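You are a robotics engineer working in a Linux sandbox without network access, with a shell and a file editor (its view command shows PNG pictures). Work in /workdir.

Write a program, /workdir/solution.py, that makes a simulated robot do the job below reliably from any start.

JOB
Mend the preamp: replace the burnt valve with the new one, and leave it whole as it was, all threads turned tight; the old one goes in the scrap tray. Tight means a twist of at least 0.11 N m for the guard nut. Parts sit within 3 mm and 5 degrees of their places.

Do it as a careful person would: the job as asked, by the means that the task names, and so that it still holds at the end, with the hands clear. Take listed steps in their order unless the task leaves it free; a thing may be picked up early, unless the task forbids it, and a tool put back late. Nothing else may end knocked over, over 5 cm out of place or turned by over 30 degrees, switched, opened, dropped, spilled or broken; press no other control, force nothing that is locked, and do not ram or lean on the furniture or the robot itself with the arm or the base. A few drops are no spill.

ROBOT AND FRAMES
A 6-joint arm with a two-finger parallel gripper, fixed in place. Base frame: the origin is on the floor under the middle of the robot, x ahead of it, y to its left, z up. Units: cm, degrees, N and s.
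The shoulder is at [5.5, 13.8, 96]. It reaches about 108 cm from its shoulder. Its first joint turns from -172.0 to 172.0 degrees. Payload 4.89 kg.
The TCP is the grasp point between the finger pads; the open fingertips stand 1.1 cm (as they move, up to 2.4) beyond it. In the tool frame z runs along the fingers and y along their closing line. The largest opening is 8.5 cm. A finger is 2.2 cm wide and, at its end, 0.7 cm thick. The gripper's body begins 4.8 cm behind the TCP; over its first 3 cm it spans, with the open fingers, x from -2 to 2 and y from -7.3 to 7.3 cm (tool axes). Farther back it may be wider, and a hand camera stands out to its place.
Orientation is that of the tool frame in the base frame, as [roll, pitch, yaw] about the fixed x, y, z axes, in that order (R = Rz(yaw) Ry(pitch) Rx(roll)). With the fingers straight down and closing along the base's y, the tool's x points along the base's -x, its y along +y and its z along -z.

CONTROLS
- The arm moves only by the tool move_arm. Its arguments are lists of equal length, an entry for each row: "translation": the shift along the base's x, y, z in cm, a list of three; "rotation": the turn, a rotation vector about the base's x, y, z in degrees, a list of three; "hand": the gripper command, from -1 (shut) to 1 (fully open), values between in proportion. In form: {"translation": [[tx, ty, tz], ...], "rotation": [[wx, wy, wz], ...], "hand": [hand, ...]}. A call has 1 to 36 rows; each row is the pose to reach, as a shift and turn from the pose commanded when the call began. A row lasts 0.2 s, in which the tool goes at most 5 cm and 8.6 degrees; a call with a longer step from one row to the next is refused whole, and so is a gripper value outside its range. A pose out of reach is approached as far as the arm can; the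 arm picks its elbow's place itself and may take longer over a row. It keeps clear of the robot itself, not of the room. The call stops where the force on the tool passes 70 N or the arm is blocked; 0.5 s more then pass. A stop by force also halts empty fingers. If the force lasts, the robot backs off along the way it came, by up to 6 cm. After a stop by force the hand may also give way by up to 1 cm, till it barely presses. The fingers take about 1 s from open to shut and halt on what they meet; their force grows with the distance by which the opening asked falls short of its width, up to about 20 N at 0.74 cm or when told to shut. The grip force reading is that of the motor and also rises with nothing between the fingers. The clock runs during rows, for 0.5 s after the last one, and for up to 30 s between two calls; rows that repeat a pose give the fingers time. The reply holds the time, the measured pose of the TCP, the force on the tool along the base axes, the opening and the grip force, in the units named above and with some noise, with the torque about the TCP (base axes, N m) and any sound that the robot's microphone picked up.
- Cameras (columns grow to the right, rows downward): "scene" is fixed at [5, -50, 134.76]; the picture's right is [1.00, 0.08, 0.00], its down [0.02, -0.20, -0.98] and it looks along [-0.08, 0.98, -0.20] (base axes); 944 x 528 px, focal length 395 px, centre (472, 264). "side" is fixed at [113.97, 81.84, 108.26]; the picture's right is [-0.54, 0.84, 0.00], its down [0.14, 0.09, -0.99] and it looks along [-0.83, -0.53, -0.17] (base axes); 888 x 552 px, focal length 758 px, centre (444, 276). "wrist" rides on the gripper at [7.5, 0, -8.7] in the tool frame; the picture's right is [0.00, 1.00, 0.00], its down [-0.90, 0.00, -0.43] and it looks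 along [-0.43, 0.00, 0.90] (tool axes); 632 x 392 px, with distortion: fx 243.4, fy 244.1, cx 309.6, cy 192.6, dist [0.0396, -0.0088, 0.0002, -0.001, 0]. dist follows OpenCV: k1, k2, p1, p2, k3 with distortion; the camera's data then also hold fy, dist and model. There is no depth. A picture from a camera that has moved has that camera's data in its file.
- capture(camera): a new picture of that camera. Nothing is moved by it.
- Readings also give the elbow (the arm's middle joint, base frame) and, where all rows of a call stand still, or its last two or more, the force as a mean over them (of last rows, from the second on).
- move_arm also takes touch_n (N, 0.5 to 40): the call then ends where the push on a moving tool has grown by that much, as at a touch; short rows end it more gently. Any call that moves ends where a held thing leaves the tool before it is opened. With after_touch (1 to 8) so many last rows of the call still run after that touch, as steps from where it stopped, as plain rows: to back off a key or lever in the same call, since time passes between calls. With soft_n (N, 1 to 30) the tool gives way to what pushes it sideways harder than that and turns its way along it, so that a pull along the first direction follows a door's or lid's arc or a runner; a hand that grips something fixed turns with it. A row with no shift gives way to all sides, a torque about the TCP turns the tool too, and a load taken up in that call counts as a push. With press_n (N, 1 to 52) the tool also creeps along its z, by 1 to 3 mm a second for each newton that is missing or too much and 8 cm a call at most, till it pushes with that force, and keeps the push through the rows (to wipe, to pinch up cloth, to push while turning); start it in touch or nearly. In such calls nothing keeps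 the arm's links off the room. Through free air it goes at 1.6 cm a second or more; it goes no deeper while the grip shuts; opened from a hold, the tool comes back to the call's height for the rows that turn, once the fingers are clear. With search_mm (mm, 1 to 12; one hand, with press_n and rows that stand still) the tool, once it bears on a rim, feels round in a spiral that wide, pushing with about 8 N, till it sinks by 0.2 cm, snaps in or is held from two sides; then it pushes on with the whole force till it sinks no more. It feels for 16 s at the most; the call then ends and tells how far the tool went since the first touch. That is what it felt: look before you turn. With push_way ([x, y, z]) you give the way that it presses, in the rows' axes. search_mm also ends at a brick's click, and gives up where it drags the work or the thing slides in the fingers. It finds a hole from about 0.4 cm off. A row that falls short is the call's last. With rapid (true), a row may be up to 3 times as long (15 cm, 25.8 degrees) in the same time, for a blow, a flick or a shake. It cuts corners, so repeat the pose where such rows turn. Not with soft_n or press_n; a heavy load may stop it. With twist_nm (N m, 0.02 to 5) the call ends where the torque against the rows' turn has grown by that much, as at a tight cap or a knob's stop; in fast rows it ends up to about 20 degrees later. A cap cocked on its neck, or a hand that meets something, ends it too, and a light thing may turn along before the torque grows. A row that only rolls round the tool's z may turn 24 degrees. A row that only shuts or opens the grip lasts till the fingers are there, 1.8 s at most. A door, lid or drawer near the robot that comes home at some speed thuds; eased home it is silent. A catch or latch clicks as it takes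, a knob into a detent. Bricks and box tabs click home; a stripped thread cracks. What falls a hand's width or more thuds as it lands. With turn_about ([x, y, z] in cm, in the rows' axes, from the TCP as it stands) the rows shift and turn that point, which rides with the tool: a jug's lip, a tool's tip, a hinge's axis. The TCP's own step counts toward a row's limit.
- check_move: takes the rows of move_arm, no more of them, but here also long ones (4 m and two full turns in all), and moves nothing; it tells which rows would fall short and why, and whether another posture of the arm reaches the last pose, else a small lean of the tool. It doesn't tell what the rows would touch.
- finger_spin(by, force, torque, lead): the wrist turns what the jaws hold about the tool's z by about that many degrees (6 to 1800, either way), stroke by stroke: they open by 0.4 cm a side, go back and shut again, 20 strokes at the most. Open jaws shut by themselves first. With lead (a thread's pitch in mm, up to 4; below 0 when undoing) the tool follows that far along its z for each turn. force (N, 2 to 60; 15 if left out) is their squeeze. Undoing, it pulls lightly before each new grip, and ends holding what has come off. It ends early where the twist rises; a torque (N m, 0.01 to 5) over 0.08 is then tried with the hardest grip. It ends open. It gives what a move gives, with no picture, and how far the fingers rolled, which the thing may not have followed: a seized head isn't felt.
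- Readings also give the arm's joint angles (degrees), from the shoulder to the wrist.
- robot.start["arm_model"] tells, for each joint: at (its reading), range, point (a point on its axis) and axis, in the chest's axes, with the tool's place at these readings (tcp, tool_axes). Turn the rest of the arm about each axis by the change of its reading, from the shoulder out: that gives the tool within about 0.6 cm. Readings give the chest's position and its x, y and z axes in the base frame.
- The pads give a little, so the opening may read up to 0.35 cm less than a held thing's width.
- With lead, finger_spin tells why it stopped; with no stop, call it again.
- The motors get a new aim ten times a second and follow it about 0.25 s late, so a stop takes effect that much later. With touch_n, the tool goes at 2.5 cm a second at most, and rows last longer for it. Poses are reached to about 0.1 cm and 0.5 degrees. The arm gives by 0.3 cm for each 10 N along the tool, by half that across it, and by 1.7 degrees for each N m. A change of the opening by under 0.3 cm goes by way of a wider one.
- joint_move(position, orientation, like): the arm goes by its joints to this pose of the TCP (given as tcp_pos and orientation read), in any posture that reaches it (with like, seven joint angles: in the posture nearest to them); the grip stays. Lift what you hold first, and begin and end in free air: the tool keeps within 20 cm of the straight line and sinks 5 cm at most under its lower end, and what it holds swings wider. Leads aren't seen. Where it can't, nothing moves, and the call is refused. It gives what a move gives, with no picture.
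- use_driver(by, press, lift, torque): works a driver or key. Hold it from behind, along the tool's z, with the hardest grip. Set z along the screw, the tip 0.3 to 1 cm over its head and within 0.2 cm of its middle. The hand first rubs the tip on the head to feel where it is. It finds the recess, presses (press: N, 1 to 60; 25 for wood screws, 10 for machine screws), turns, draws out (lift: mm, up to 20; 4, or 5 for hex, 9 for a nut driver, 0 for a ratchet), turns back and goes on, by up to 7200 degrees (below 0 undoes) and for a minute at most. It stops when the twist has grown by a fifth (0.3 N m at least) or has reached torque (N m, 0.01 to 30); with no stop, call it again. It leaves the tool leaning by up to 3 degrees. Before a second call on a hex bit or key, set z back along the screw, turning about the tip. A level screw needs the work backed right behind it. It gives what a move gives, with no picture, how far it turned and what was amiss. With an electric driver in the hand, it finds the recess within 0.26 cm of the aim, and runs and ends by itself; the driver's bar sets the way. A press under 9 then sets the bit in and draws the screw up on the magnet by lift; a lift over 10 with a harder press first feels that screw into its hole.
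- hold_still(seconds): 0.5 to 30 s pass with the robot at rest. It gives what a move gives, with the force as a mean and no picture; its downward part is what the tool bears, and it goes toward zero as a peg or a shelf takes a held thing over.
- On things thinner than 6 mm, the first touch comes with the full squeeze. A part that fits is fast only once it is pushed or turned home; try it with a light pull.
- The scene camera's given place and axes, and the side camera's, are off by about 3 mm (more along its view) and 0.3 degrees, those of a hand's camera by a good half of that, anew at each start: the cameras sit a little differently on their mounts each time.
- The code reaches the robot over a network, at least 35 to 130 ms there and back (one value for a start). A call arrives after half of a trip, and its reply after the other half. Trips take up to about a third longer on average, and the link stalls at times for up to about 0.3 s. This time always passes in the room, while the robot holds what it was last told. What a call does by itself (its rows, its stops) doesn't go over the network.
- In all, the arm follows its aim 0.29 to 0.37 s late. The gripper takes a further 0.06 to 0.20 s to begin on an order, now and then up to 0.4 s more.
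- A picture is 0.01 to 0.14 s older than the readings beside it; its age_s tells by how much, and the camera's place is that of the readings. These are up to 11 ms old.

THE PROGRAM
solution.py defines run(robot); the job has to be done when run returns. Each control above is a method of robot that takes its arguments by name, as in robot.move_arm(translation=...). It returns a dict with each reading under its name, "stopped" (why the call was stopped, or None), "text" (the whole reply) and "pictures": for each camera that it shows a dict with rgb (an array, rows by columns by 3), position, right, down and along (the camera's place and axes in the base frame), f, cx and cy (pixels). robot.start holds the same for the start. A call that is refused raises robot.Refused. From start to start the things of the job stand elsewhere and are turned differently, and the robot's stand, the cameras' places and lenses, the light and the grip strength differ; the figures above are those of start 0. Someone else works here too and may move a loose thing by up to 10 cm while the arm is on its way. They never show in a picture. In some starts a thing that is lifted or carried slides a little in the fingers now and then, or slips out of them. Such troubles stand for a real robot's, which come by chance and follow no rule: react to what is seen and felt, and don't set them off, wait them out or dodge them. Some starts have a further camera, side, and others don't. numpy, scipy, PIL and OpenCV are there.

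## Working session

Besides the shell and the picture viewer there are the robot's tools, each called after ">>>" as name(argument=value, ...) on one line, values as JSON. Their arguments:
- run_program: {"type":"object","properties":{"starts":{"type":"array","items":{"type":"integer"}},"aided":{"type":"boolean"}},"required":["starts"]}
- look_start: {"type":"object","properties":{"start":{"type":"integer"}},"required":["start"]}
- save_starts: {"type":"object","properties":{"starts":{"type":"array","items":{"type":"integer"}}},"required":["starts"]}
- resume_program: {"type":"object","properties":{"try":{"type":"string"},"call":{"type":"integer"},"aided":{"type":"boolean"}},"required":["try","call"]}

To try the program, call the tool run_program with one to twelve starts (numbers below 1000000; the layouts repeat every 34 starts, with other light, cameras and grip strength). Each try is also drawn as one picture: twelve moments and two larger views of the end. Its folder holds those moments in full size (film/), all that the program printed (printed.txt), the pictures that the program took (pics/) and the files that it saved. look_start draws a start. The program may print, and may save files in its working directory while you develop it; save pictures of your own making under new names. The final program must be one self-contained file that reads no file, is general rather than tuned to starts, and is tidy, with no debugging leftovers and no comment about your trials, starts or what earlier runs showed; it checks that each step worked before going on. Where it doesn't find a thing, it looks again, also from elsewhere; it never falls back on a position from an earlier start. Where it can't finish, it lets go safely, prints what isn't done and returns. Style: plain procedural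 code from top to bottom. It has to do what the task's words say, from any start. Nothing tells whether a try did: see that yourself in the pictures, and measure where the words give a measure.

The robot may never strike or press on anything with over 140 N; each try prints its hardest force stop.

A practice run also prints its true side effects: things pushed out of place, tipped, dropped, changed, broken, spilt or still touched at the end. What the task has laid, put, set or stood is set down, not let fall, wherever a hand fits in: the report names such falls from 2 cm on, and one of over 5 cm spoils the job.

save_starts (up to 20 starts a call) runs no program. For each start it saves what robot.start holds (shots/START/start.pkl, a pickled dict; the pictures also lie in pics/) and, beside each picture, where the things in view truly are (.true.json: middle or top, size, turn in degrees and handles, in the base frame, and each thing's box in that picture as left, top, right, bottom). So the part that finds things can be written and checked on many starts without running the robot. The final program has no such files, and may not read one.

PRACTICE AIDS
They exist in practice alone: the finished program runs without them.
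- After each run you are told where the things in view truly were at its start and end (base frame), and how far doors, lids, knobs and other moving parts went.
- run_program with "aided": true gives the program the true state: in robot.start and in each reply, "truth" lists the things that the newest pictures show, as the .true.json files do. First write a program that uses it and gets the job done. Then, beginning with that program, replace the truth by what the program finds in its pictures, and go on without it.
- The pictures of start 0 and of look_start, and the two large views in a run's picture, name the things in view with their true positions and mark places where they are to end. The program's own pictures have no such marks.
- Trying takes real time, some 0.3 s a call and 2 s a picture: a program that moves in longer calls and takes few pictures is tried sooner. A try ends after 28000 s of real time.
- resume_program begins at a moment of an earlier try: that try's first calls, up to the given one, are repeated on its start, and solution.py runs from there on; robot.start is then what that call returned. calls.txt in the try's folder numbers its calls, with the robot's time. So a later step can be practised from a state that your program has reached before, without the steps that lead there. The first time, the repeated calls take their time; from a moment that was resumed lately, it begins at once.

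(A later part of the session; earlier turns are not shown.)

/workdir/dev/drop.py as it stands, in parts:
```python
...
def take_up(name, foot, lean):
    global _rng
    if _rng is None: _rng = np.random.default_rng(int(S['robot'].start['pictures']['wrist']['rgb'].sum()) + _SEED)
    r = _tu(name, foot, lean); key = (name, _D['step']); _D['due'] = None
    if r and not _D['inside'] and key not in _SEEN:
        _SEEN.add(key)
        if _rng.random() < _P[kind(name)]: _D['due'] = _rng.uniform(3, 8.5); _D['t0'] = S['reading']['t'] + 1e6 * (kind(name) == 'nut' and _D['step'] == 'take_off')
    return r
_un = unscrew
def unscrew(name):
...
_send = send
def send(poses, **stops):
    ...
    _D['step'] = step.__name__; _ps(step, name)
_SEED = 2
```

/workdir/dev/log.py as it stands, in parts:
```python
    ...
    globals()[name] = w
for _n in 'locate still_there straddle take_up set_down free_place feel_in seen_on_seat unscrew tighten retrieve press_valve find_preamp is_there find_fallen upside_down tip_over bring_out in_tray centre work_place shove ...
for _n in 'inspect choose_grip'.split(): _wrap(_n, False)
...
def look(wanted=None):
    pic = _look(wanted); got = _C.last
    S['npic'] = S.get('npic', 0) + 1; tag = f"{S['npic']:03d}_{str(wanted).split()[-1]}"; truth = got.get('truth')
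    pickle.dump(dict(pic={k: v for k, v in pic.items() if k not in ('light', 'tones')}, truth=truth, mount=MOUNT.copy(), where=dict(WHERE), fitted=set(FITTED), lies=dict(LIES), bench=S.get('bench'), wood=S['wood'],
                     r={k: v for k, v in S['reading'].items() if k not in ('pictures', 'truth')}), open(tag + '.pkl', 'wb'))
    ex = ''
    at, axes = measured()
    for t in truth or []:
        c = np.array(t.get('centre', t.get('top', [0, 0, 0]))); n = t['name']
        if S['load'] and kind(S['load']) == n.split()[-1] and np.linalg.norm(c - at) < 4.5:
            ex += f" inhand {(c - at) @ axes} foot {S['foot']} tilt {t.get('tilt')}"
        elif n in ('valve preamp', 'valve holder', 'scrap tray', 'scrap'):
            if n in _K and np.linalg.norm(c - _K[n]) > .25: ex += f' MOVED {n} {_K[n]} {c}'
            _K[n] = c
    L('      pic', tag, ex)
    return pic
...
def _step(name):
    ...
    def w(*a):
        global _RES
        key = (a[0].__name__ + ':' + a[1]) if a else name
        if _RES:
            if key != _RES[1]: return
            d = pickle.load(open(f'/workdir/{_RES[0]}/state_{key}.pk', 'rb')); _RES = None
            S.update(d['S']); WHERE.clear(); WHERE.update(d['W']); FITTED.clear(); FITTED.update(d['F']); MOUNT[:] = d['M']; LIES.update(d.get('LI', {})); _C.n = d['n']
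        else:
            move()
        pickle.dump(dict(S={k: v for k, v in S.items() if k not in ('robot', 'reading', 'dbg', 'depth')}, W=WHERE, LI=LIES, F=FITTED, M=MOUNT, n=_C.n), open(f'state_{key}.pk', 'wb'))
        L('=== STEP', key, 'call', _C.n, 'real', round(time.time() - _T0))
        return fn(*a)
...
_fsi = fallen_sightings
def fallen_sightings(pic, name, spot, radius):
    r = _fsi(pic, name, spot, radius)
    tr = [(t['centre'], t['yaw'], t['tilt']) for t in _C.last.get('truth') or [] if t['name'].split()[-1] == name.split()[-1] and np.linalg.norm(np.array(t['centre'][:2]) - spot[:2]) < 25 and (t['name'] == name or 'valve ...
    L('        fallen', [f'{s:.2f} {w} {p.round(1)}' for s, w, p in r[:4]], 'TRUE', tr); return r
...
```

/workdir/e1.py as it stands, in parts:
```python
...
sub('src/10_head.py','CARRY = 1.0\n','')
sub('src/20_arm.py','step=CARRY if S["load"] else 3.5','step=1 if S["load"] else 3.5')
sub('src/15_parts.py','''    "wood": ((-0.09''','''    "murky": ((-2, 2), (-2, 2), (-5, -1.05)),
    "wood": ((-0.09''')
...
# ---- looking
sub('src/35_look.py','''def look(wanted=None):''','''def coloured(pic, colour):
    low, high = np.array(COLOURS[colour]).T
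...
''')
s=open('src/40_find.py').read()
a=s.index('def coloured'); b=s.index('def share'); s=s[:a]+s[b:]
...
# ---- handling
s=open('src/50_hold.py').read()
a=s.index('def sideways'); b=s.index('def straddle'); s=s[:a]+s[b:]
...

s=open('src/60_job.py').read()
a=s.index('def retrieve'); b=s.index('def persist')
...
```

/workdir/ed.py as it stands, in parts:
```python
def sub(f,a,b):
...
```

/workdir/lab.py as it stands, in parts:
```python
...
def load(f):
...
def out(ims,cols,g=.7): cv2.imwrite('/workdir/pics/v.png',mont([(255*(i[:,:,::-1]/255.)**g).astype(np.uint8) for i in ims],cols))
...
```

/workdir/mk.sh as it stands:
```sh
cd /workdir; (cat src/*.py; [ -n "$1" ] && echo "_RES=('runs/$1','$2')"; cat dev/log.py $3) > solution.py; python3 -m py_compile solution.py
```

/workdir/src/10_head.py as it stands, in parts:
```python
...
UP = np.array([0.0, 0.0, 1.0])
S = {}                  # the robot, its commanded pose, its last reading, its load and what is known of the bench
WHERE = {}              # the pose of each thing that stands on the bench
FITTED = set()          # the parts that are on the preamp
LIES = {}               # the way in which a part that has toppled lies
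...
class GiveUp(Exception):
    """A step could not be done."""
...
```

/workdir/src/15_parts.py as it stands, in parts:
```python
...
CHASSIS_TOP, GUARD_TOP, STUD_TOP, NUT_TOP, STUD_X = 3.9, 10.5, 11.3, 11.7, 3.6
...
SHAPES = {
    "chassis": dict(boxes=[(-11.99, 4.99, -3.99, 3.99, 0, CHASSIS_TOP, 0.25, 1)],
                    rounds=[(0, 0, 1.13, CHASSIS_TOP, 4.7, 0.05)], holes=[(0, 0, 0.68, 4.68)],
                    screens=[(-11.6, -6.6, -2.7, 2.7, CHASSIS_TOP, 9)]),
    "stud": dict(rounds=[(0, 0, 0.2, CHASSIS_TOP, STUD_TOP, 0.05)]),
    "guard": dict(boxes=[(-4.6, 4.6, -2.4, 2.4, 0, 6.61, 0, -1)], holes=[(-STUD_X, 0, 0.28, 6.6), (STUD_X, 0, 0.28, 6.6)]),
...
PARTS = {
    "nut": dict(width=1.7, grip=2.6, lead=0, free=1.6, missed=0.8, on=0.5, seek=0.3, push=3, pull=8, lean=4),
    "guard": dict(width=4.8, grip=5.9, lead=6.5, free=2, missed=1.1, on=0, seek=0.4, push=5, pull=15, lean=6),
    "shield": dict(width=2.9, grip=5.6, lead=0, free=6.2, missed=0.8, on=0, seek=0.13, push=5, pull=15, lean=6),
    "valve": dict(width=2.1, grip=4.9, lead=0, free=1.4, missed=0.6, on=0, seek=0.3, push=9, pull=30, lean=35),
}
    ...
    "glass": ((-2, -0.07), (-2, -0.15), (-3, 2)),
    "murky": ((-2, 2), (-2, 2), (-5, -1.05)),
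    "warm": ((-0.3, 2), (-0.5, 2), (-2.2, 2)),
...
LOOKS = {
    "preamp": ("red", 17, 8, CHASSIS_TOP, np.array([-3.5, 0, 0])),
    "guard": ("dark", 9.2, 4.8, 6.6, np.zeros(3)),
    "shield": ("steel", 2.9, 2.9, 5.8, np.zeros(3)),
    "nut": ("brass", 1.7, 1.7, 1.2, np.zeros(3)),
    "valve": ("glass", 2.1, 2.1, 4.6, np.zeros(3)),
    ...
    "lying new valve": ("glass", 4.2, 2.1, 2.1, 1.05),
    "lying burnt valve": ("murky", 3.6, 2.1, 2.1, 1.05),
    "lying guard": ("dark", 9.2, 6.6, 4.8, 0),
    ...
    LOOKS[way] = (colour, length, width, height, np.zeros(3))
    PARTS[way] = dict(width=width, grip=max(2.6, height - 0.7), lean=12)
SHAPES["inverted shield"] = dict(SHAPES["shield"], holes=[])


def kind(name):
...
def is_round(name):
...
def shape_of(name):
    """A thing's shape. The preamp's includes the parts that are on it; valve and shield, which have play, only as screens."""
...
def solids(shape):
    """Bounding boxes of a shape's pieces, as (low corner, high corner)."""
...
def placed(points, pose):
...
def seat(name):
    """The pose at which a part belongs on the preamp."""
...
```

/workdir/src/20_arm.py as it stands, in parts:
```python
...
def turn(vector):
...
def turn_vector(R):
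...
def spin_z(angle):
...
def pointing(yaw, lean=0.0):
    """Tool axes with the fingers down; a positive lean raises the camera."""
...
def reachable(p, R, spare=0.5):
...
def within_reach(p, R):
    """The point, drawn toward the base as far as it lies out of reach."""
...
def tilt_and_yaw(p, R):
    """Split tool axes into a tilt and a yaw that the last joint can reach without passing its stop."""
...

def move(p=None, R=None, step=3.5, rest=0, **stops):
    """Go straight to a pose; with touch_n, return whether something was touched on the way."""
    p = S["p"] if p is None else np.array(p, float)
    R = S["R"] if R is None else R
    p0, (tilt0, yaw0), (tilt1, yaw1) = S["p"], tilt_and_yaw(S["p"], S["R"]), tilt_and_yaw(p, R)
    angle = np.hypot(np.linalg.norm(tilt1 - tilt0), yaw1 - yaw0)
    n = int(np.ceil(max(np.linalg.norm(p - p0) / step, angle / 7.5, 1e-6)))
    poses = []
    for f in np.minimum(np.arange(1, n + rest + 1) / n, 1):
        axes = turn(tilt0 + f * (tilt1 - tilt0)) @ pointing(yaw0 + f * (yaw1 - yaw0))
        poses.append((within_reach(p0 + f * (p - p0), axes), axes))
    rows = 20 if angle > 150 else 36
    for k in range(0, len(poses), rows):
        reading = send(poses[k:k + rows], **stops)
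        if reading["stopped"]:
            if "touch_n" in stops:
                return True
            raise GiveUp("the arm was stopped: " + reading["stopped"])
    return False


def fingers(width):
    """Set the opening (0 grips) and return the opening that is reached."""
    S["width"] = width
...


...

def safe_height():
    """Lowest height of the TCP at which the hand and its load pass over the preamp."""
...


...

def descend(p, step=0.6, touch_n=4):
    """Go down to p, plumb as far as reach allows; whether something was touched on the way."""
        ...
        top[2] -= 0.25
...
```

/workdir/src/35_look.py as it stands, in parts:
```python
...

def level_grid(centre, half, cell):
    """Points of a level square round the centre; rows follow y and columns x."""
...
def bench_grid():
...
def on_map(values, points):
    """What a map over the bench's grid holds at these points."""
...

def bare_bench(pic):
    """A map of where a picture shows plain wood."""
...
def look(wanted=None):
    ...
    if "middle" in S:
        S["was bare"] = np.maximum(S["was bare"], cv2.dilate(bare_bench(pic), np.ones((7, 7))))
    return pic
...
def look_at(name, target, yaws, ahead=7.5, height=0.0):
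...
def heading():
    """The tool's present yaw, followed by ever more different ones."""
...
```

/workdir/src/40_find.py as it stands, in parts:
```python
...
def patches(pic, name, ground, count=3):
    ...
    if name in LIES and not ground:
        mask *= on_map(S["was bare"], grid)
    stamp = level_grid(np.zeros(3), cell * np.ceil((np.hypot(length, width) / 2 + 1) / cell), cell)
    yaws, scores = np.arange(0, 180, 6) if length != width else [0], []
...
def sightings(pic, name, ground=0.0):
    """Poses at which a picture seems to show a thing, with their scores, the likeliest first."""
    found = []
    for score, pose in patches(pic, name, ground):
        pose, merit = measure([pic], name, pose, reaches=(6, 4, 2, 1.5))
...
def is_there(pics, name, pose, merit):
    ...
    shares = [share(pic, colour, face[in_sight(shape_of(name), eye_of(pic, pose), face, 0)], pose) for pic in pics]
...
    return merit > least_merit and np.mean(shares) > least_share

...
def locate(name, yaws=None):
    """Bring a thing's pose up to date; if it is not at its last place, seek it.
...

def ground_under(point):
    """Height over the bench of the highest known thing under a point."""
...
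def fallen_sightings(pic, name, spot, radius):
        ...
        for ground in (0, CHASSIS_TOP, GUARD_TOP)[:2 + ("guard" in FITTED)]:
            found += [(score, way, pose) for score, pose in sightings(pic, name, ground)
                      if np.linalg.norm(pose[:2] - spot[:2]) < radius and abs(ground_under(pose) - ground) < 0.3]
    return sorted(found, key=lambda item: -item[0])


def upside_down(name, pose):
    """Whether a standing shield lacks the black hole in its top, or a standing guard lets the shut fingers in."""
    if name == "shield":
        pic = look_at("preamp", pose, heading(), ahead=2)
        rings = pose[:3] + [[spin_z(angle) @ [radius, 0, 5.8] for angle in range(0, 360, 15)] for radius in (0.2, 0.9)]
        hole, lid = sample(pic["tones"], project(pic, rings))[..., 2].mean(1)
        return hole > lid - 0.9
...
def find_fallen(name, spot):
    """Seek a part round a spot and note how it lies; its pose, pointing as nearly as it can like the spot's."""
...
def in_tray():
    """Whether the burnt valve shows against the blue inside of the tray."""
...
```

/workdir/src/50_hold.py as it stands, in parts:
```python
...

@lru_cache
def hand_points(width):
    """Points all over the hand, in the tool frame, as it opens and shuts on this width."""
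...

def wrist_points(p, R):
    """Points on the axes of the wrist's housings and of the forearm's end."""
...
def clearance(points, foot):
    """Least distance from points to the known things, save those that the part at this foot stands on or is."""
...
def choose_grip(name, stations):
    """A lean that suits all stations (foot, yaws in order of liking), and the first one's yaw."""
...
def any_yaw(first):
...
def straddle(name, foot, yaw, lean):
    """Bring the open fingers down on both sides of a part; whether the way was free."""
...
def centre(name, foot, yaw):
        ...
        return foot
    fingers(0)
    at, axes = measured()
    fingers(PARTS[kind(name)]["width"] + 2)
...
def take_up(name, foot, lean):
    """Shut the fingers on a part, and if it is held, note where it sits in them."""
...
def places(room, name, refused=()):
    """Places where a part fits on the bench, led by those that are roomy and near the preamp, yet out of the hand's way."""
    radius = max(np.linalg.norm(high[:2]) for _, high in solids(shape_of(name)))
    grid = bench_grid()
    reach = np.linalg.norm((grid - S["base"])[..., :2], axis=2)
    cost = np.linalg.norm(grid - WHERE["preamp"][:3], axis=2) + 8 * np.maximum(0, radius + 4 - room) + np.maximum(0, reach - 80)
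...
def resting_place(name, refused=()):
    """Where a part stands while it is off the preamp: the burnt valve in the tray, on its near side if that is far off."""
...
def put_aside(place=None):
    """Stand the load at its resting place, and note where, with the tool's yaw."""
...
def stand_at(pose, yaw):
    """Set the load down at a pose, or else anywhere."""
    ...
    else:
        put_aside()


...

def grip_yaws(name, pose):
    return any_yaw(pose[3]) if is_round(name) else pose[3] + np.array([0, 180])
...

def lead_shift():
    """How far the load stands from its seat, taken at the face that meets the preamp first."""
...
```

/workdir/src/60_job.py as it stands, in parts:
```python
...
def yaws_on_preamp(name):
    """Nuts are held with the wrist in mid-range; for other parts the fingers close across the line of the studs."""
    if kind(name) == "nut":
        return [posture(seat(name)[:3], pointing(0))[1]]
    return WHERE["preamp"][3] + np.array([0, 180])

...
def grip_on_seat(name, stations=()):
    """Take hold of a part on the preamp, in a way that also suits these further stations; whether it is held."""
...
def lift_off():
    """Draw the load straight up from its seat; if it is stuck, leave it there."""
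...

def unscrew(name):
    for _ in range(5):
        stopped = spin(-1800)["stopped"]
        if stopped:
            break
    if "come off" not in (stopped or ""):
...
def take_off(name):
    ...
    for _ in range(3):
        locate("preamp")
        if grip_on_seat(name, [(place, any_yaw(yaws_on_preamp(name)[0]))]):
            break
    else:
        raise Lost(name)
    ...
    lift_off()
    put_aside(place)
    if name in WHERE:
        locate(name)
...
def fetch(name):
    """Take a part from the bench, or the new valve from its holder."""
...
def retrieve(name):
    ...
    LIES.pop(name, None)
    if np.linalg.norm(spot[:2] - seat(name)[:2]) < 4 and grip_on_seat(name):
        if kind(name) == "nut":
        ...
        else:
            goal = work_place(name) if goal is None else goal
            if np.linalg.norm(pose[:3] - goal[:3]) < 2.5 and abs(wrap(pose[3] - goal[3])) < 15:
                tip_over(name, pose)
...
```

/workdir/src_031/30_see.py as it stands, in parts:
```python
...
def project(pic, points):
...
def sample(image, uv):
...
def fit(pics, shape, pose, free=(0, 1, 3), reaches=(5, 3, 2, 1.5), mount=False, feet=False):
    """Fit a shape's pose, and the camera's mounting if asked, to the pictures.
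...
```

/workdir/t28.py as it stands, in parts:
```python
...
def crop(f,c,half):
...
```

```bash
cd /workdir; python3 fl.py runs/033_start{8,11} | cut -c1-130
```

```text
##### runs/033_start8
   297.2 !!! DROP outer nut at [-5.27 -13.54 3.55]
        TRUE [([67.0, 43.7, 87.1], -95.0, 0), ([53.7, 46.7, 76.6], 42.0, 0)]
   308.0 find_fallen [53.72 46.71 75.98 139.9 ]
   308.0 retrieve outer nut ->
   704.1 !!! DROP burnt valve at [-12.85 -8.54 12.83]
   710.3 in_tray -> False
        TRUE [([57.2, 46.6, 77.1], -106.0, 90)]
   800.4 find_fallen [80.55 68.12 75.98 -95.2 ]
   830.9 take_up False
   830.9 bring_out
        TRUE []
   868.9 find_fallen [80.04 68.12 75.98 -95.2 ]
   894.0 take_up False
   894.0 bring_out
        TRUE []
   906.9 find_fallen [57.73 47.03 75.98 -15.22]
   947.5 bring_out
   947.5 retrieve burnt valve ->
   1113.8 !!! DROP shield at [0.02 0.07 12.92]
   1129.2 take_up False
        TRUE [([54.3, 39.5, 77.4], 149.0, 89)]
   1135.5 find_fallen [54.28 39.53 75.98 -118.03]
   1149.8 work_place shield -> [47.76 54.16 75.98 161.06]
   1190.8 bring_out
        TRUE [([47.7, 54.1, 77.4], 71.0, 90)]
   1196.9 find_fallen [47.79 54.22 75.98 160.69]
   1239.0 tip_over
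        TRUE []
   1287.3 upside_down True
   1287.3 find_fallen [47.85 54.25 75.98 340.69]
   1326.3 bring_out
        TRUE [([47.9, 54.1, 78.9], 146.0, 180)]
   1335.9 upside_down True
   1335.9 find_fallen [47.91 54.14 75.98 161.06]
   1373.2 tip_over
        TRUE [([47.9, 54.2, 77.4], -109.0, 90)]
   1379.5 find_fallen [47.95 54.24 75.98 340. ]
   1426.9 bring_out
        TRUE [([47.7, 54.0, 77.4], 71.0, 90)]
   1433.2 find_fallen [47.8 54.09 75.98 161.55]
   1475.5 tip_over
        TRUE [([47.8, 54.1, 78.9], 178.0, 0)]
   1486.2 upside_down True
   1486.2 find_fallen [47.86 54.08 75.98 341.55]
   1521.5 bring_out
        TRUE [([47.9, 54.2, 78.9], -3.0, 0)]
   1529.3 upside_down True
   1529.3 find_fallen [47.91 54.14 75.98 161.06]
   1565.4 tip_over
        TRUE [([47.8, 54.2, 77.5], -110.0, 90)]
   1571.8 find_fallen [47.91 54.21 75.98 341.13]
   1617.2 bring_out
        TRUE [([47.9, 54.1, 77.4], 71.0, 90)]
   1623.1 find_fallen [47.92 54.22 75.98 160.57]
   1659.1 tip_over
        TRUE []
   1703.3 upside_down True
   1703.3 find_fallen [47.98 54.29 75.98 340.57]
   1743.7 bring_out
        TRUE []
   1753.4 upside_down True
   1753.4 find_fallen [47.79 54.1 75.98 161.06]
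   1796.0 tip_over
   1796.0 !!! GiveUp the shield could not be stood up again
##### runs/033_start11
   690.5 !!! DROP shield at [10.19 -19.79 12.95]
        TRUE [([72.0, 22.4, 77.5], -94.0, 90)]
   698.8 find_fallen [71.99 22.42 76. -3.8 ]
   713.7 work_place shield -> [92.66 6.29 76. -124.72]
   754.0 bring_out
        TRUE [([92.6, 6.3, 77.4], 146.0, 90)]
   760.4 find_fallen [92.5 6.31 76. -124.62]
   802.0 tip_over
        TRUE [([92.5, 6.3, 78.9], -49.0, 180)]
   813.5 upside_down True
   813.5 find_fallen [92.39 6.27 76. 55.38]
   850.5 bring_out
        TRUE []
   870.5 upside_down True
   870.5 find_fallen [92.62 6.22 76. -124.72]
   906.0 tip_over
        TRUE [([92.6, 6.2, 77.4], -35.0, 90)]
   913.1 find_fallen [92.57 6.19 76. 54.65]
   958.6 bring_out
        TRUE [([92.6, 6.2, 77.4], 145.0, 90)]
   970.7 find_fallen [92.54 6.26 76. -125.06]
   1006.3 tip_over
        TRUE [([92.6, 6.3, 78.9], -21.0, 0)]
   1018.0 upside_down True
   1018.0 find_fallen [92.5 6.18 76. 54.94]
   1054.0 bring_out
        TRUE [([92.6, 6.2, 78.9], 160.0, 0)]
   1064.5 upside_down True
   1064.5 find_fallen [92.62 6.18 76. -124.72]
   1100.6 tip_over
        TRUE [([92.6, 6.1, 77.4], -35.0, 90)]
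   1113.4 find_fallen [92.62 6.14 76. 54.69]
   1150.7 bring_out
        TRUE [([92.6, 6.3, 77.4], 145.0, 90)]
   1156.8 find_fallen [92.56 6.3 76. -125.27]
   1192.2 tip_over
        TRUE [([92.5, 6.4, 78.9], -50.0, 180)]
   1203.4 upside_down True
   1203.4 find_fallen [92.43 6.3 76. 54.73]
   1238.2 bring_out
        TRUE [([92.6, 6.2, 78.9], 130.0, 180)]
   1257.5 upside_down True
   1257.5 find_fallen [92.56 6.21 76. -124.72]
   1298.0 tip_over
   1298.0 !!! GiveUp the shield could not be stood up again
```

```bash
cd /workdir; cat > t29.py <<'E'
from t28 import *
import lab
for d,c in (('033_start8',[47.85,54.15,81.78]),('033_start11',[92.55,6.25,81.8])):
    ls=open(f'runs/{d}/log.txt').read().split('\n')
    for i,l in enumerate(ls):
        if 'upside_down' in l and len(ims)<12:
            f=f'runs/{d}/'+ls[i-1].split()[2]+'.pkl'; c=np.array([float(x) for x in l.split('[')[1].split()[:3]])+5.8*UP; crop(f,c,3); p=load(f)
            rings = c + [[spin_z(angle) @ [radius, 0, 0] for angle in range(0, 360, 15)] for radius in (0.2, 0.9)]
            print(f,sample(p["tones"], project(p, rings))[..., 2].mean(1))
out(ims,6)
E
python3 t29.py; awk '$1>730 && $1<775' runs/033_start1/log.txt | cut -c1-200;  awk '$1>846 && $1<856' runs/033_start2/log.txt | cut -c1-280
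```

```text
runs/033_start8/087_preamp.pkl [-0.63  -0.935]
runs/033_start8/090_preamp.pkl [-0.769 -0.98 ]
runs/033_start8/097_preamp.pkl [-0.391  0.025]
runs/033_start8/100_preamp.pkl [-0.522 -0.475]
runs/033_start8/111_preamp.pkl [-0.586 -0.969]
runs/033_start8/114_preamp.pkl [-0.765 -0.977]
runs/033_start11/037_preamp.pkl [-0.807 -0.914]
runs/033_start11/042_preamp.pkl [-0.773 -1.01 ]
runs/033_start11/050_preamp.pkl [-0.467 -0.469]
runs/033_start11/053_preamp.pkl [-0.594 -0.148]
runs/033_start11/061_preamp.pkl [-0.781 -0.921]
runs/033_start11/066_preamp.pkl [-0.761 -0.992]
  730.1       pic 034_preamp 
  730.1         fallen ['1.41 lying shield [90.8 13.7 76.  34.5]'] TRUE [([90.8, 13.8, 77.5], 125.0, 90)]
  730.1         refine shield [-0.   -0.    0.   -0.01] 0.73
  730.1         share steel 0.76 529
  730.1     is_there [pic] shield [90.85 13.74 76.   34.54] 0.73 -> True
  730.1   find_fallen shield [  90.44   14.05   76.   -144.56] -> [  90.85   13.74   76.   -145.46]
  748.7     straddle shield [89.69 12.95 76.5 ] -145.46 45 -> True
  750.6     take_up shield [93.24 15.39 77.43] -45 -> True
  758.0       * stopped in row 20: the held thing left the tool; the commanded pose is now the measured on thud [89.64, 12.89, 94.18] [145.4, 31.1, 161.5] F [-0.4, -0.2, -0.4] w 0.01  
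  758.0 !!! Lost shield
  761.4       pic 035_preamp 
  761.4         fallen ['1.61 lying shield [106.9   5.5  76.  139.8]', '1.16 inverted shield [106.1   5.4  76.    0. ]', '1.16 None [106.    5.3  76.    0. ]', '1.04 inverted shield [103.7   7.3  76. 
  765.9       pic 036_preamp 
  765.9         fallen ['1.07 lying shield [106.7   4.9  76.  149. ]', '0.94 None [104.4   5.9  76.    0. ]', '0.92 inverted shield [104.3   5.9  76.    0. ]', '0.66 None [106.7   3.9  76.    0. ]'] T
  765.9         refine shield [-0.28 -0.28  0.   -6.46] 0.51
  765.9         share steel 0.63 529
  765.9     is_there [pic] shield [106.4    4.61  76.   142.5 ] 0.51 -> False
  770.4       pic 037_preamp 
  770.4         fallen ['1.12 lying shield [106.5   4.8  76.  142.5]', '1.06 None [106.2   4.5  76.    0. ]', '1.03 inverted shield [106.1   4.5  76.    0. ]', '0.67 lying shield [104.9   7.3  76.  13
  770.4         refine shield [-0.05 -0.03  0.   -1.6 ] 0.53
  770.4         share steel 0.67 529
  770.4     is_there [pic] shield [106.44   4.73  76.   140.89] 0.53 -> False
  846.2     set_down [ 49.48  72.65  75.98 329.69] 329.69 -> True
  846.2   tip_over new valve [ 49.48  72.65  75.98 149.69] -> None
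  848.6       pic 046_preamp 
  848.6         fallen ['1.65 lying new valve [ 73.1  77.   76.  163.2]', '1.64 None [49.2 72.9 76.   0. ]', '1.42 None [67.  77.1 76.   0. ]', '1.34 lying new valve [ 73.8  84.4  76.  122.7]'] TRUE [([49.4, 72.7, 78.6], -175.0, 0)]
  853.8       pic 047_preamp 
  853.8         fallen ['1.10 lying new valve [ 73.1  76.   76.  161.9]', '1.03 None [73.2 75.4 76.   0. ]'] TRUE [([49.4, 72.7, 78.6], -175.0, 0)]
  853.8         refine new valve [-0.07 -0.2   0.    1.46] 0.64
  853.8         share glass 0.75 529
  853.8     is_there [pic] new valve [ 72.99  75.81  75.98 163.39] 0.64 -> True
  853.8   find_fallen new valve [ 49.48  72.65  75.98 329.69] -> [ 72.99  75.81  75.98 343.39]
  853.8 !!! GiveUp there is no way to get at the new valve
```

View /workdir/pics/v.png

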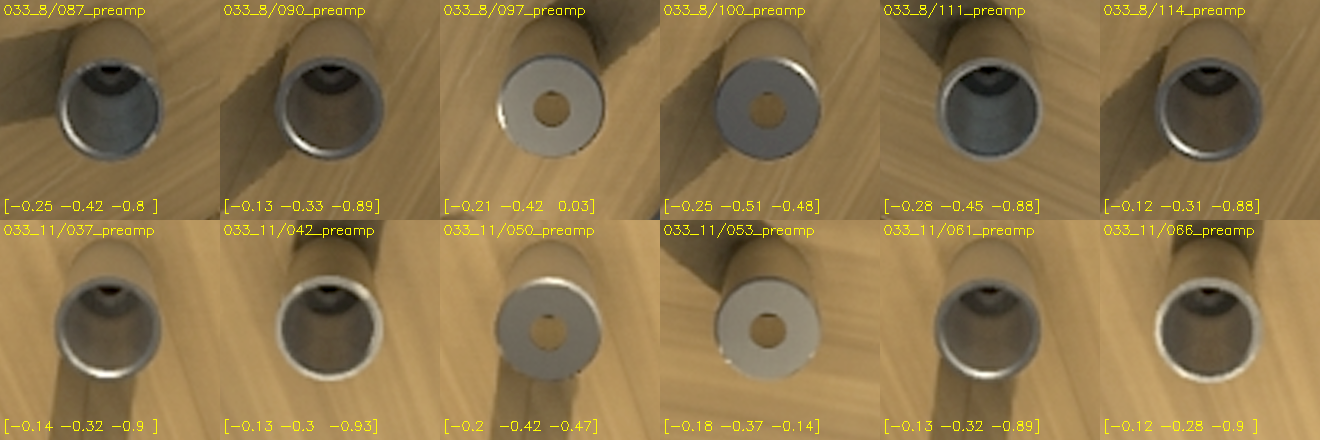

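```bash
cd /workdir; cat > t29.py <<'E'
from t28 import *
import lab
for d in ('033_start8','033_start11'):
    ls=open(f'runs/{d}/log.txt').read().split('\n'); v=[]
    for i,l in enumerate(ls):
        if 'upside_down' in l:
            f=f'runs/{d}/'+ls[i-1].split()[2]+'.pkl'; c=np.array([float(x) for x in l.split('[')[1].split()[:3]]+[0]); p=load(f)
            v.append(round(float(fit([p],dict(boxes=[],rounds=[],screens=[],holes=SHAPES['shield']['holes']),c,free=(0,1),reaches=(3,1.5))[1]),2))
    print(v)
E
python3 t29.py; awk '$1>710 && $1<801' runs/033_start8/log.txt | grep -v share | cut -c1-230 | head -24
```

```text
[0.31, 0.07, 1.0, 0.91, 0.38, 0.07]
[0.07, 0.07, 1.0, 1.0, 0.08, 0.14]
  710.3       pic 035_tray 
  710.3   in_tray -> False
  712.6       pic 036_preamp 
  712.6         fallen ['1.56 None [65.9 42.1 79.9  0. ]', '1.32 lying burnt valve [ 57.8  47.2  76.  161.3]', '1.05 None [45.3 63.2 76.   0. ]', '1.01 None [37.8 55.9 76.   0. ]'] TRUE [([57.2, 46.6, 77.1], -106.0, 90)]
  716.8       pic 037_preamp 
  716.8         fallen [] TRUE [([57.2, 46.6, 77.1], -106.0, 90)]
  721.6       pic 038_preamp 
  721.6         fallen ['1.00 lying burnt valve [ 57.7  47.2  76.  -12.9]'] TRUE [([57.2, 46.6, 77.1], -106.0, 90)]
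  721.6         refine burnt valve [-0.14 -0.59  0.   -2.25] 0.71
  721.6     is_there [pic] burnt valve [ 57.58  46.58  75.98 -15.17] 0.71 -> False
  730.4       pic 039_preamp 
  730.4         fallen [] TRUE []
  735.1       pic 040_preamp 
  735.1         fallen [] TRUE []
  740.0       pic 041_preamp 
  740.0         fallen ['1.41 lying burnt valve [ 57.8  47.2  76.  -17.8]', '1.22 lying burnt valve [67.  52.  79.9  2.3]'] TRUE [([57.2, 46.6, 77.1], -106.0, 90)]
  744.1       pic 042_preamp 
  744.1         fallen [] TRUE [([57.2, 46.6, 77.1], -106.0, 90)]
  754.1       pic 043_preamp 
  754.1         fallen [] TRUE [([57.2, 46.6, 77.1], -106.0, 90)]
  762.1       pic 044_preamp 
  762.1         fallen ['1.34 None [79.5 67.5 76.   0. ]', '1.21 lying burnt valve [ 57.8  47.4  76.  -12.3]', '1.17 lying burnt valve [54.5 71.1 76.  41.5]'] TRUE [([57.2, 46.6, 77.1], -106.0, 90)]
  771.4       pic 045_preamp 
  771.4         fallen [] TRUE []
```

```bash
cd /workdir; cat > t30.py <<'E'
from lab import *
import lab
ims=[]
for d,name,way,pose in (('033_start4','shield','lying shield',[74.23,33.21,75.97,-71.55]),('033_start7','shield','lying shield',[84.99,25.19,75.98,-138.88]),('033_start9','shield','lying shield',[68.36,29.5,75.98,-60.46]),('033_start6','guard','inverted guard',[77.82,25.97,75.95,0.86])):
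    fs=sorted(glob.glob('runs/'+d+'/*.pkl')); bare=0
    for f in fs[10:]:
        p=load(f)
        if 'preamp' in WHERE:
            S['middle']=WHERE['preamp'][:3]; bare=np.maximum(bare,cv2.dilate(bare_bench(p),np.ones((7,7))))
    S['was bare']=bare; LIES.clear(); LIES[name]=way; pose=np.array(pose); WHERE[name]=pose
    g=level_grid(pose[:3],15,.1); im=np.clip(sample(load(fs[-2])['rgb'],project(load(fs[-2]),g)),0,255).astype(np.uint8); WHERE[name]=pose; ims.append(im[::-1].copy())
    body = placed(level_grid(UP / 2, 0.5, 0.125).reshape(-1, 3) * LOOKS[kind(name)][1:4], pose)
    row=''
    for bearing in range(0,360,15):
        way = spin_z(bearing)[:, 0]
        start = pose[:3] + (((body - pose[:3]) @ way).min() - 2.3) * way + 2.8 * UP
        rooms = [clearance(body + far * way, pose) for far in (0, 1, 2.5, 5)]
        path = [start + far * way for far in (0, 3, 6)]
        h=max(min(clearance(p + hand_points(0) @ pointing(bearing+t).T, pose) if reachable(p,pointing(bearing+t)) else -1 for p in path) for t in (0,180))
        row+= 'r' if min(rooms) <= rooms[0] - 0.2 else 'b' if on_map(S["was bare"], (body + 7 * way)[None]).mean() <= 0.9 else 'R' if h<0 else 'h' if h<=.1 else '.'
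    print(d,row)
out(ims,4)
E
python3 t30.py
```

```text
033_start4 rrrrrrrrrrrrhbbbbhhhrrrr
033_start7 rrrrrrrrrrrrrrrhhhhhhhhh
033_start9 rrrrrrrrrrrrrrbbbbhhhrrr
033_start6 hhhhhbbbbbbhhhhhhhhhhhhh
```

View /workdir/pics/v.png

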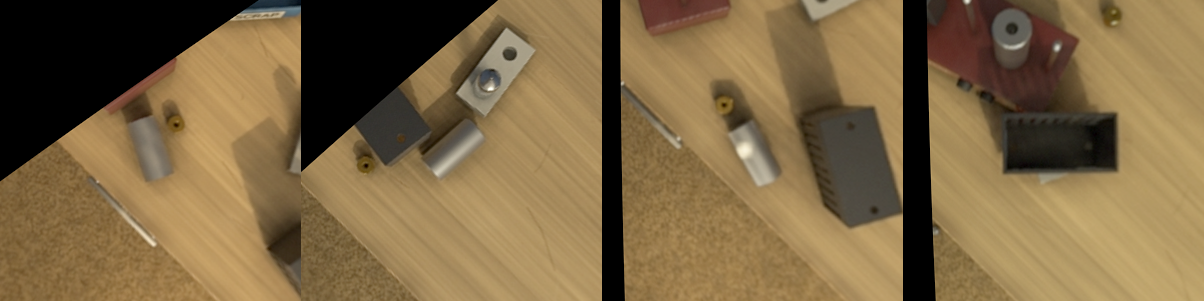

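```bash
cd /workdir; cp -r src src_033; cat > e2.py <<'E'
from ed import sub
# colours and checks
sub('src/15_parts.py','''    "murky":''','''    "smoky": ((0.1, 2), (-0.6, 0.5), (-5, -0.5)),
    "murky":''')
sub('src/15_parts.py','"lying burnt valve": ("murky"','"lying burnt valve": ("smoky"')
sub('src/15_parts.py','grip=max(2.6, height - 0.7)','grip=max(2.6, height / 2 + 1.75, height - 0.7)')
s=open('src/40_find.py').read()
a=s.index('def upside_down'); b=s.index('    fingers(0)\n    travel(*viewpoint')
s=s[:a]+'''def upside_down(name, pose):
    """Whether a standing shield, seen aslant, lacks the hole in its top, or a standing guard lets the shut fingers in."""
    if name == "shield":
        pic = look_at("preamp", pose, heading(), ahead=2)
        return fit([pic], dict(shape_of(name), rounds=[]), pose, free=(0, 1), reaches=(3, 1.5))[1] < 0.6
'''+s[b:]
open('src/40_find.py','w').write(s)
sub('src/15_parts.py','SHAPES["inverted shield"] = dict(SHAPES["shield"], holes=[])\n','SHAPES["inverted shield"] = SHAPES["shield"]\n')
sub('src/40_find.py','''    least_merit, least_share = (0.42, 0.65) if name == "preamp" or "valve" in name else (0.56, 0.35)
    return merit > least_merit and np.mean(shares) > least_share''','''    by_edges = merit > 0.56 and np.mean(shares) > 0.35 and name != "preamp"
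    by_colour = merit > 0.42 and np.mean(shares) > 0.65 and (name == "preamp" or name in LIES or "valve" in name)
    return by_edges or by_colour''')
sub('src/40_find.py','''            found += [(score, way, pose) for score, pose in sightings(pic, name, ground)
                      if np.linalg.norm(pose[:2] - spot[:2]) < radius and abs(ground_under(pose) - ground) < 0.3]
''','''            for score, pose in sightings(pic, name, ground):
                far = np.linalg.norm(pose[:2] - spot[:2])
                if far < radius and abs(on_map(built, pose[None, None, :3]).item() - ground) < 0.3:
                    found.append((score - 0.02 * far - 0.3 * (ground > 0), way, pose))
''')
sub('src/40_find.py','''the likeliest first."""
    found = []
    for way in''','''the likeliest first."""
    found, built = [], height_map(0)
    for way in''')
s=open('src/40_find.py').read()
a=s.index('def ground_under'); b=s.index('def fallen_sightings'); s=s[:a]+s[b:]
open('src/40_find.py','w').write(s)
sub('src/40_find.py','''        mask *= on_map(S["was bare"], grid)
''','''        mask *= on_map(np.maximum(S["was bare"], (height_map(2) > 0) & (height_map(0) == 0)), grid)
''')
sub('src/35_look.py','cv2.dilate(bare_bench(pic), np.ones((7, 7)))','cv2.dilate(bare_bench(pic), np.ones((3, 3)))')

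# maps move in front of the arm's section
s=open('src/35_look.py').read()
a=s.index('def level_grid'); b=s.index('def bare_bench'); maps=s[a:b]; s=s[:a]+s[b:]
open('src/35_look.py','w').write(s)
s=open('src/50_hold.py').read()
a=s.index('@lru_cache'); b=s.index('def wrist_points'); hp=s[a:b]; s=s[:a]+s[b:]
open('src/50_hold.py','w').write(s)
s=open('src/15_parts.py').read()
s=s.rstrip()+'\n\n\n'+hp+maps+'''def height_map(margin):
    """A map of how high the known things stand over the bench, each widened by a margin."""
    grid = bench_grid()
    tops = np.zeros(grid.shape[:2], np.float32)
    for name, pose in WHERE.items():
        local = ((grid - pose[:3]) @ spin_z(pose[3]))[..., :2]
        for low, high in solids(shape_of(name)):
            tops = np.maximum(tops, np.float32(high[2]) * ((local > low[:2] - margin) & (local < high[:2] + margin)).all(2))
    return tops


def radius_of(name):
    return max(np.linalg.norm(high[:2]) for _, high in solids(shape_of(name)))
'''
open('src/15_parts.py','w').write(s)
sub('src/50_hold.py','    radius = max(np.linalg.norm(high[:2]) for _, high in solids(shape_of(name)))\n    grid = bench_grid()\n','    radius, grid = radius_of(name), bench_grid()\n')

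# the arm
s=open('src/20_arm.py').read()
a=s.index('def move('); b=s.index('def fingers')
s=s[:a]+'''def straight(p, R, step):
    """Poses along the straight way to a pose, one for each row."""
    p0, (tilt0, yaw0), (tilt1, yaw1) = S["p"], tilt_and_yaw(S["p"], S["R"]), tilt_and_yaw(p, R)
    angle = np.hypot(np.linalg.norm(tilt1 - tilt0), yaw1 - yaw0)
    n = int(np.ceil(max(np.linalg.norm(p - p0) / step, angle / 7.5, 1e-6)))
    return [(p0 + f * (p - p0), turn(tilt0 + f * (tilt1 - tilt0)) @ pointing(yaw0 + f * (yaw1 - yaw0))) for f in np.arange(1, n + 1) / n]


def follow(poses, rest=0, **stops):
    """Go through these poses and rest at the last; with touch_n, return whether something was touched on the way."""
    poses = [(within_reach(p, R), R) for p, R in poses + poses[-1:] * rest]
    turned = sum(np.linalg.norm(turn_vector(a[1] @ b[1].T)) for a, b in zip(poses, poses[1:]))
    rows = 20 if turned > 140 else 36
    for k in range(0, len(poses), rows):
        reading = send(poses[k:k + rows], **stops)
        if reading["stopped"]:
            if "touch_n" in stops:
                return True
            raise GiveUp("the arm was stopped: " + reading["stopped"])
    return False


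def move(p=None, R=None, step=3.5, rest=0, **stops):
    """Go straight to a pose; with touch_n, return whether something was touched on the way."""
    return follow(straight(S["p"] if p is None else np.array(p, float), S["R"] if R is None else R, step), rest, **stops)


'''+s[b:]
a=s.index('def safe_height'); b=s.index('def descend')
s=s[:a]+'''def load_depth():
    return S["foot"] @ S["upright"] @ -UP if S["load"] else 0


def safe_height():
    """Lowest height of the TCP at which the hand and its load pass over the preamp."""
    return S["bench"] + NUT_TOP + 1.2 + max(2.4, load_depth())


def rise():
    if S["p"][2] < safe_height() - 0.3:
        move([*S["p"][:2], safe_height()], step=1.5)


def carry(p, R, rest):
    """Take the load gently to the point above p, no higher than it takes to clear what is, or may be, below."""
    poses = [(S["p"], S["R"])] + straight(np.r_[p[:2], S["p"][2]], R, step=1)
    known = height_map(2)
    tops = np.where(known > 0, known, np.float32(NUT_TOP) * (1 - S["was bare"])).clip(1.3)
    sole = level_grid(-load_depth() * UP, radius_of(S["load"]), radius_of(S["load"]) / 2).reshape(-1, 3)
    need = []
    for at, axes in poses:
        points = np.vstack([hand_points(PARTS[kind(S["load"])]["width"]) @ axes.T, sole])
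        need.append(min(safe_height(), S["bench"] + 1.2 + (on_map(tops, (within_reach(at, axes) + points)[None]) - points[:, 2]).max()))
    need = np.maximum(need, [S["p"][2]] + [0] * (len(poses) - 2) + [p[2]])
    need = np.minimum(np.maximum.accumulate(need), np.maximum.accumulate(need[::-1])[::-1])
    need = (need - 1.5 * np.abs(np.subtract.outer(range(len(need)), range(len(need))))).max(1)
    lift = straight(np.r_[S["p"][:2], need[0]], S["R"], step=1.5)
    follow(lift + [(np.r_[at[:2], z], axes) for (at, axes), z in zip(poses[1:], need[1:])], rest)


def travel(p, R, rest=0):
    """Cross over to the point above p; the empty hand goes at a safe height."""
    if S["load"]:
        return carry(p, R, rest)
    rise()
    move([*p[:2], max(safe_height(), p[2])], R, rest=rest)


'''+s[b:]
open('src/20_arm.py','w').write(s)

# fallen parts
s=open('src/50_hold.py').read()
a=s.index('def grip_yaws'); b=s.index('def lead_shift')
s=s[:a]+'''def handhold(name, pose, goal):
    """A grip from above on a fallen part that also suits the goal: its foot, lean and yaw; None if the hand has no room."""
    yaws = any_yaw(pose[3]) if is_round(name) else pose[3] + np.array([0, 180])
    for part_of_length in (0,) if is_round(name) else (0, 0.15, -0.15, 0.3, -0.3):
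        foot = placed(np.array([part_of_length * LOOKS[kind(name)][1], 0, 0]), pose)
        try:
            return foot, *choose_grip(name, [(foot, yaws), (goal, any_yaw(0))])
        except GiveUp:
            continue
    return None


def drag(name, pose):
    """Press lightly on a part with the shut fingers, and draw it the way that gives it the most room."""
    _, length, width, height, _ = LOOKS[kind(name)]
    body = placed(level_grid(UP / 2, 0.5, 0.125).reshape(-1, 3) * [length, width, height], pose)
    top, choices = pose[:3] + (height + 2.4) * UP, []
    for bearing in range(0, 360, 15):
        way = spin_z(bearing)[:, 0]
        rooms = [clearance(body + far * way, pose) for far in (0, 1, 2.5, 5)]
        if min(rooms) > rooms[0] - 0.2 and on_map(S["was bare"], (body + 7 * way)[None]).mean() > 0.8:
            choices += [(rooms[-1], way, R) for R in map(pointing, bearing + np.array([0, 180, 90, -90])) if all(
                reachable(p, R) and clearance(p + hand_points(0) @ R.T, pose) > 0.1 for p in (top, top + 4 * way))]
    if not choices:
        raise GiveUp(f"there is no way to get at the {name}")
    _, way, R = max(choices, key=lambda item: item[0])
    travel(top, R)
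    fingers(0)
    descend(top + 1.5 * UP)
    move(top - 0.8 * UP, step=0.15, touch_n=2.5)
    move(S["p"] + 4 * way, step=0.3, touch_n=12)
    rise()


def bring_out(name, pose, goal):
    """Lift a fallen part and set it down at the goal, the burnt valve in the tray; if it is hemmed in, drag it a little way."""
    grip = handhold(name, pose, goal)
    if grip is None:
        return drag(name, pose)
    foot, lean, yaw = grip
    if straddle(name, foot, yaw, lean) and take_up(name, pose, lean):
        if name == "burnt valve":
            return put_aside(goal)
        stand_at(goal, goal[3] + (0 if is_round(name) else yaw - pose[3]))


'''+s[b:]
open('src/50_hold.py','w').write(s)
s=open('src/60_job.py').read()
a=s.index('    if np.linalg.norm(spot[:2] - seat(name)[:2]) < 4'); b=s.index('            goal = work_place')
s=s[:a]+'''    if np.linalg.norm(spot[:2] - seat(name)[:2]) < 4:
        place = resting_place(name)
        if grip_on_seat(name, [(place, any_yaw(0))]):
            lift_off()
            return put_aside(place)
    if name == "burnt valve" and in_tray():
        return
    for _ in range(16):
        pose = WHERE[name] = find_fallen(name, spot)
        if name == "burnt valve":
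            bring_out(name, pose, resting_place(name))
        elif not LIES[name] and pose[2] < S["bench"] + 1 and handhold(name, pose, seat(name)):
            del LIES[name]
            return
        else:
'''+s[b:]
s=s.replace('''            if np.linalg.norm(pose[:3] - goal[:3]) < 2.5''','''            if LIES[name] and np.linalg.norm(pose[:3] - goal[:3]) < 2.5''')
s=s.replace('''        if grip_on_seat(name, [(place, any_yaw(0))]):
            lift_off()
''','''        if grip_on_seat(name, [(place, any_yaw(0))]):
            unscrew(name)
            lift_off()
''')
s=s.replace('''    if kind(name) == "nut":
        unscrew(name)
    lift_off()''','''    unscrew(name)
    lift_off()''').replace('''def unscrew(name):
''','''def unscrew(name):
    """If the load is a nut, turn it off its stud."""
    if kind(name) != "nut":
        return
''')
s=s.replace('''    locate("preamp")
    fetch(name)
''','''    locate("preamp")
    place = WHERE[name][:3] if name in WHERE else None
    fetch(name)
''').replace("            put_aside()\n            if loosened","            put_aside(place)\n            if loosened")
open('src/60_job.py','w').write(s)
sub('dev/log.py',"work_place shove'","work_place drag'")
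sub('dev/drop.py',"_un(name); _D['t0'] = S['reading']['t'] + 1","_un(name)\n    if kind(name) == 'nut': _D['t0'] = S['reading']['t'] + 1")
sub('dev/drop.py',"_rng.uniform(3, 8.5)","_rng.uniform(2, 8)")
sub('dev/drop.py',"_SEED = 2","_SEED = 3")
sub('dev/log.py',"if k not in ('robot', 'reading', 'dbg', 'depth')","if k not in ('robot', 'reading', 'dbg', 'depth')") 
sub('dev/log.py',"wood=S['wood'],","wood=S['wood'], bare=np.packbits(np.asarray(S.get('was bare', 0)) > 0),")
E
python3 e2.py; sed -i 's/shove/drag/g' fl.py; cat > t31.py <<'E'
from lab import *
import lab
fs=sorted(glob.glob('runs/033_start9/*.pkl')); bare=0
for f in fs[10:30]:
    p=load(f)
    if 'preamp' in WHERE:
        S['middle']=WHERE['preamp'][:3]; bare=np.maximum(bare,cv2.dilate(bare_bench(p),np.ones((3,3))))
S['was bare']=bare; print(WHERE,FITTED,bare.dtype)
lab.follow=lambda poses,rest=0: print(np.array([np.linalg.norm(p[:2]-WHERE['preamp'][:2]) for p,R in poses]).round(0),'\n',np.array([p[2]-load_depth()-S['bench'] for p,R in poses]).round(1))
for name in ('guard','outer nut','burnt valve'):
    goal=WHERE.pop(name,WHERE['tray']); FITTED.discard(name)
    S.update(load=name,foot=PARTS[kind(name)]['grip']*UP,upright=pointing(0).T); R=pointing(WHERE['preamp'][3])
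    S['p']=np.r_[seat(name)[:2],safe_height()]; S['R']=R; t=time.time(); carry(goal[:3],R,0); print(time.time()-t)
    S['p']=goal[:3]+(1.2+load_depth())*UP; carry(seat(name)[:3],R,0)
E
python3 t31.py
```

```text
{'preamp': array([ 60.992,  46.543,  75.98 , -74.844]), 'holder': array([75.065, 44.584, 75.98 , 26.199]), 'tray': array([ 50.25,  67.51,  75.98, 128.39]), 'outer nut': array([ 65.494,  34.029,  75.98 , 146.6  ]), 'inner nut': array([ 46.974,  53.945,  75.98 , 182.002]), 'guard': array([ 76.428,  28.882,  75.98 , -74.32 ]), 'shield': array([67.992, 29.043, 75.98 , 35.   ])} {'burnt valve'} uint8
[ 0.  1.  2.  3.  4.  5.  6.  7.  8.  9. 10. 11. 12. 13. 14. 15. 16. 17. 18. 19. 20. 21. 22. 22. 23.] 
 [12.9 12.5 12.5 12.5 12.5 12.5 12.5 12.5 12.5 12.5 12.5 12.5 12.5 11.   9.5  8.   7.   7.   7.   7.   7.   7.   7.   7.   7. ]
0.08773517608642578
[23. 23. 23. 23. 22. 22. 21. 20. 19. 18. 17. 16. 15. 14. 13. 12. 11. 10.  9.  8.  7.  6.  5.  4.  3.  2.  1.  0.] 
 [ 2.7  4.1  5.6  7.   7.   7.   7.   7.   7.   7.   7.   7.   8.   9.5 11.  12.5 12.5 12.5 12.5 12.5 12.5 12.5 12.5 12.5 12.5 12.5 12.5 12.5]
[ 4.  5.  6.  7.  7.  8.  9. 10. 11. 12. 13.] 
 [12.9 12.5 12.5 12.5 11.   9.5  8.   6.5  5.6  5.6  5.6]
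0.11421322822570801
[13. 13. 13. 12. 11. 10.  9.  8.  7.  7.  6.  5.  4.] 
 [ 2.7  4.1  5.6  5.6  5.6  6.5  8.   9.5 11.  12.5 12.5 12.5 12.5]
[ 0.  1.  2.  3.  4.  5.  6.  7.  8.  9. 10. 11. 12. 13. 14. 15. 16. 17. 18. 19. 20. 21. 22. 23. 24.] 
 [12.9 12.9 12.9 12.9 12.9 12.9 12.9 12.9 12.9 12.9 12.9 12.9 12.9 12.9 12.9 12.9 12.9 12.9 11.4  9.9  8.4  6.9  5.4  3.9  3.4]
0.16604185104370117
[24. 24. 23. 22. 21. 20. 19. 18. 17. 16. 15. 14. 13. 12. 11. 10.  9.  8.  7.  6.  5.  4.  3.  2.  1.  0.] 
 [ 2.3  3.4  3.9  5.4  6.9  8.4  9.9 11.4 12.9 12.9 12.9 12.5 12.5 12.5 12.5 12.5 12.5 12.5 12.5 12.5 12.5 12.5 12.5 12.5 12.5 12.3]
```

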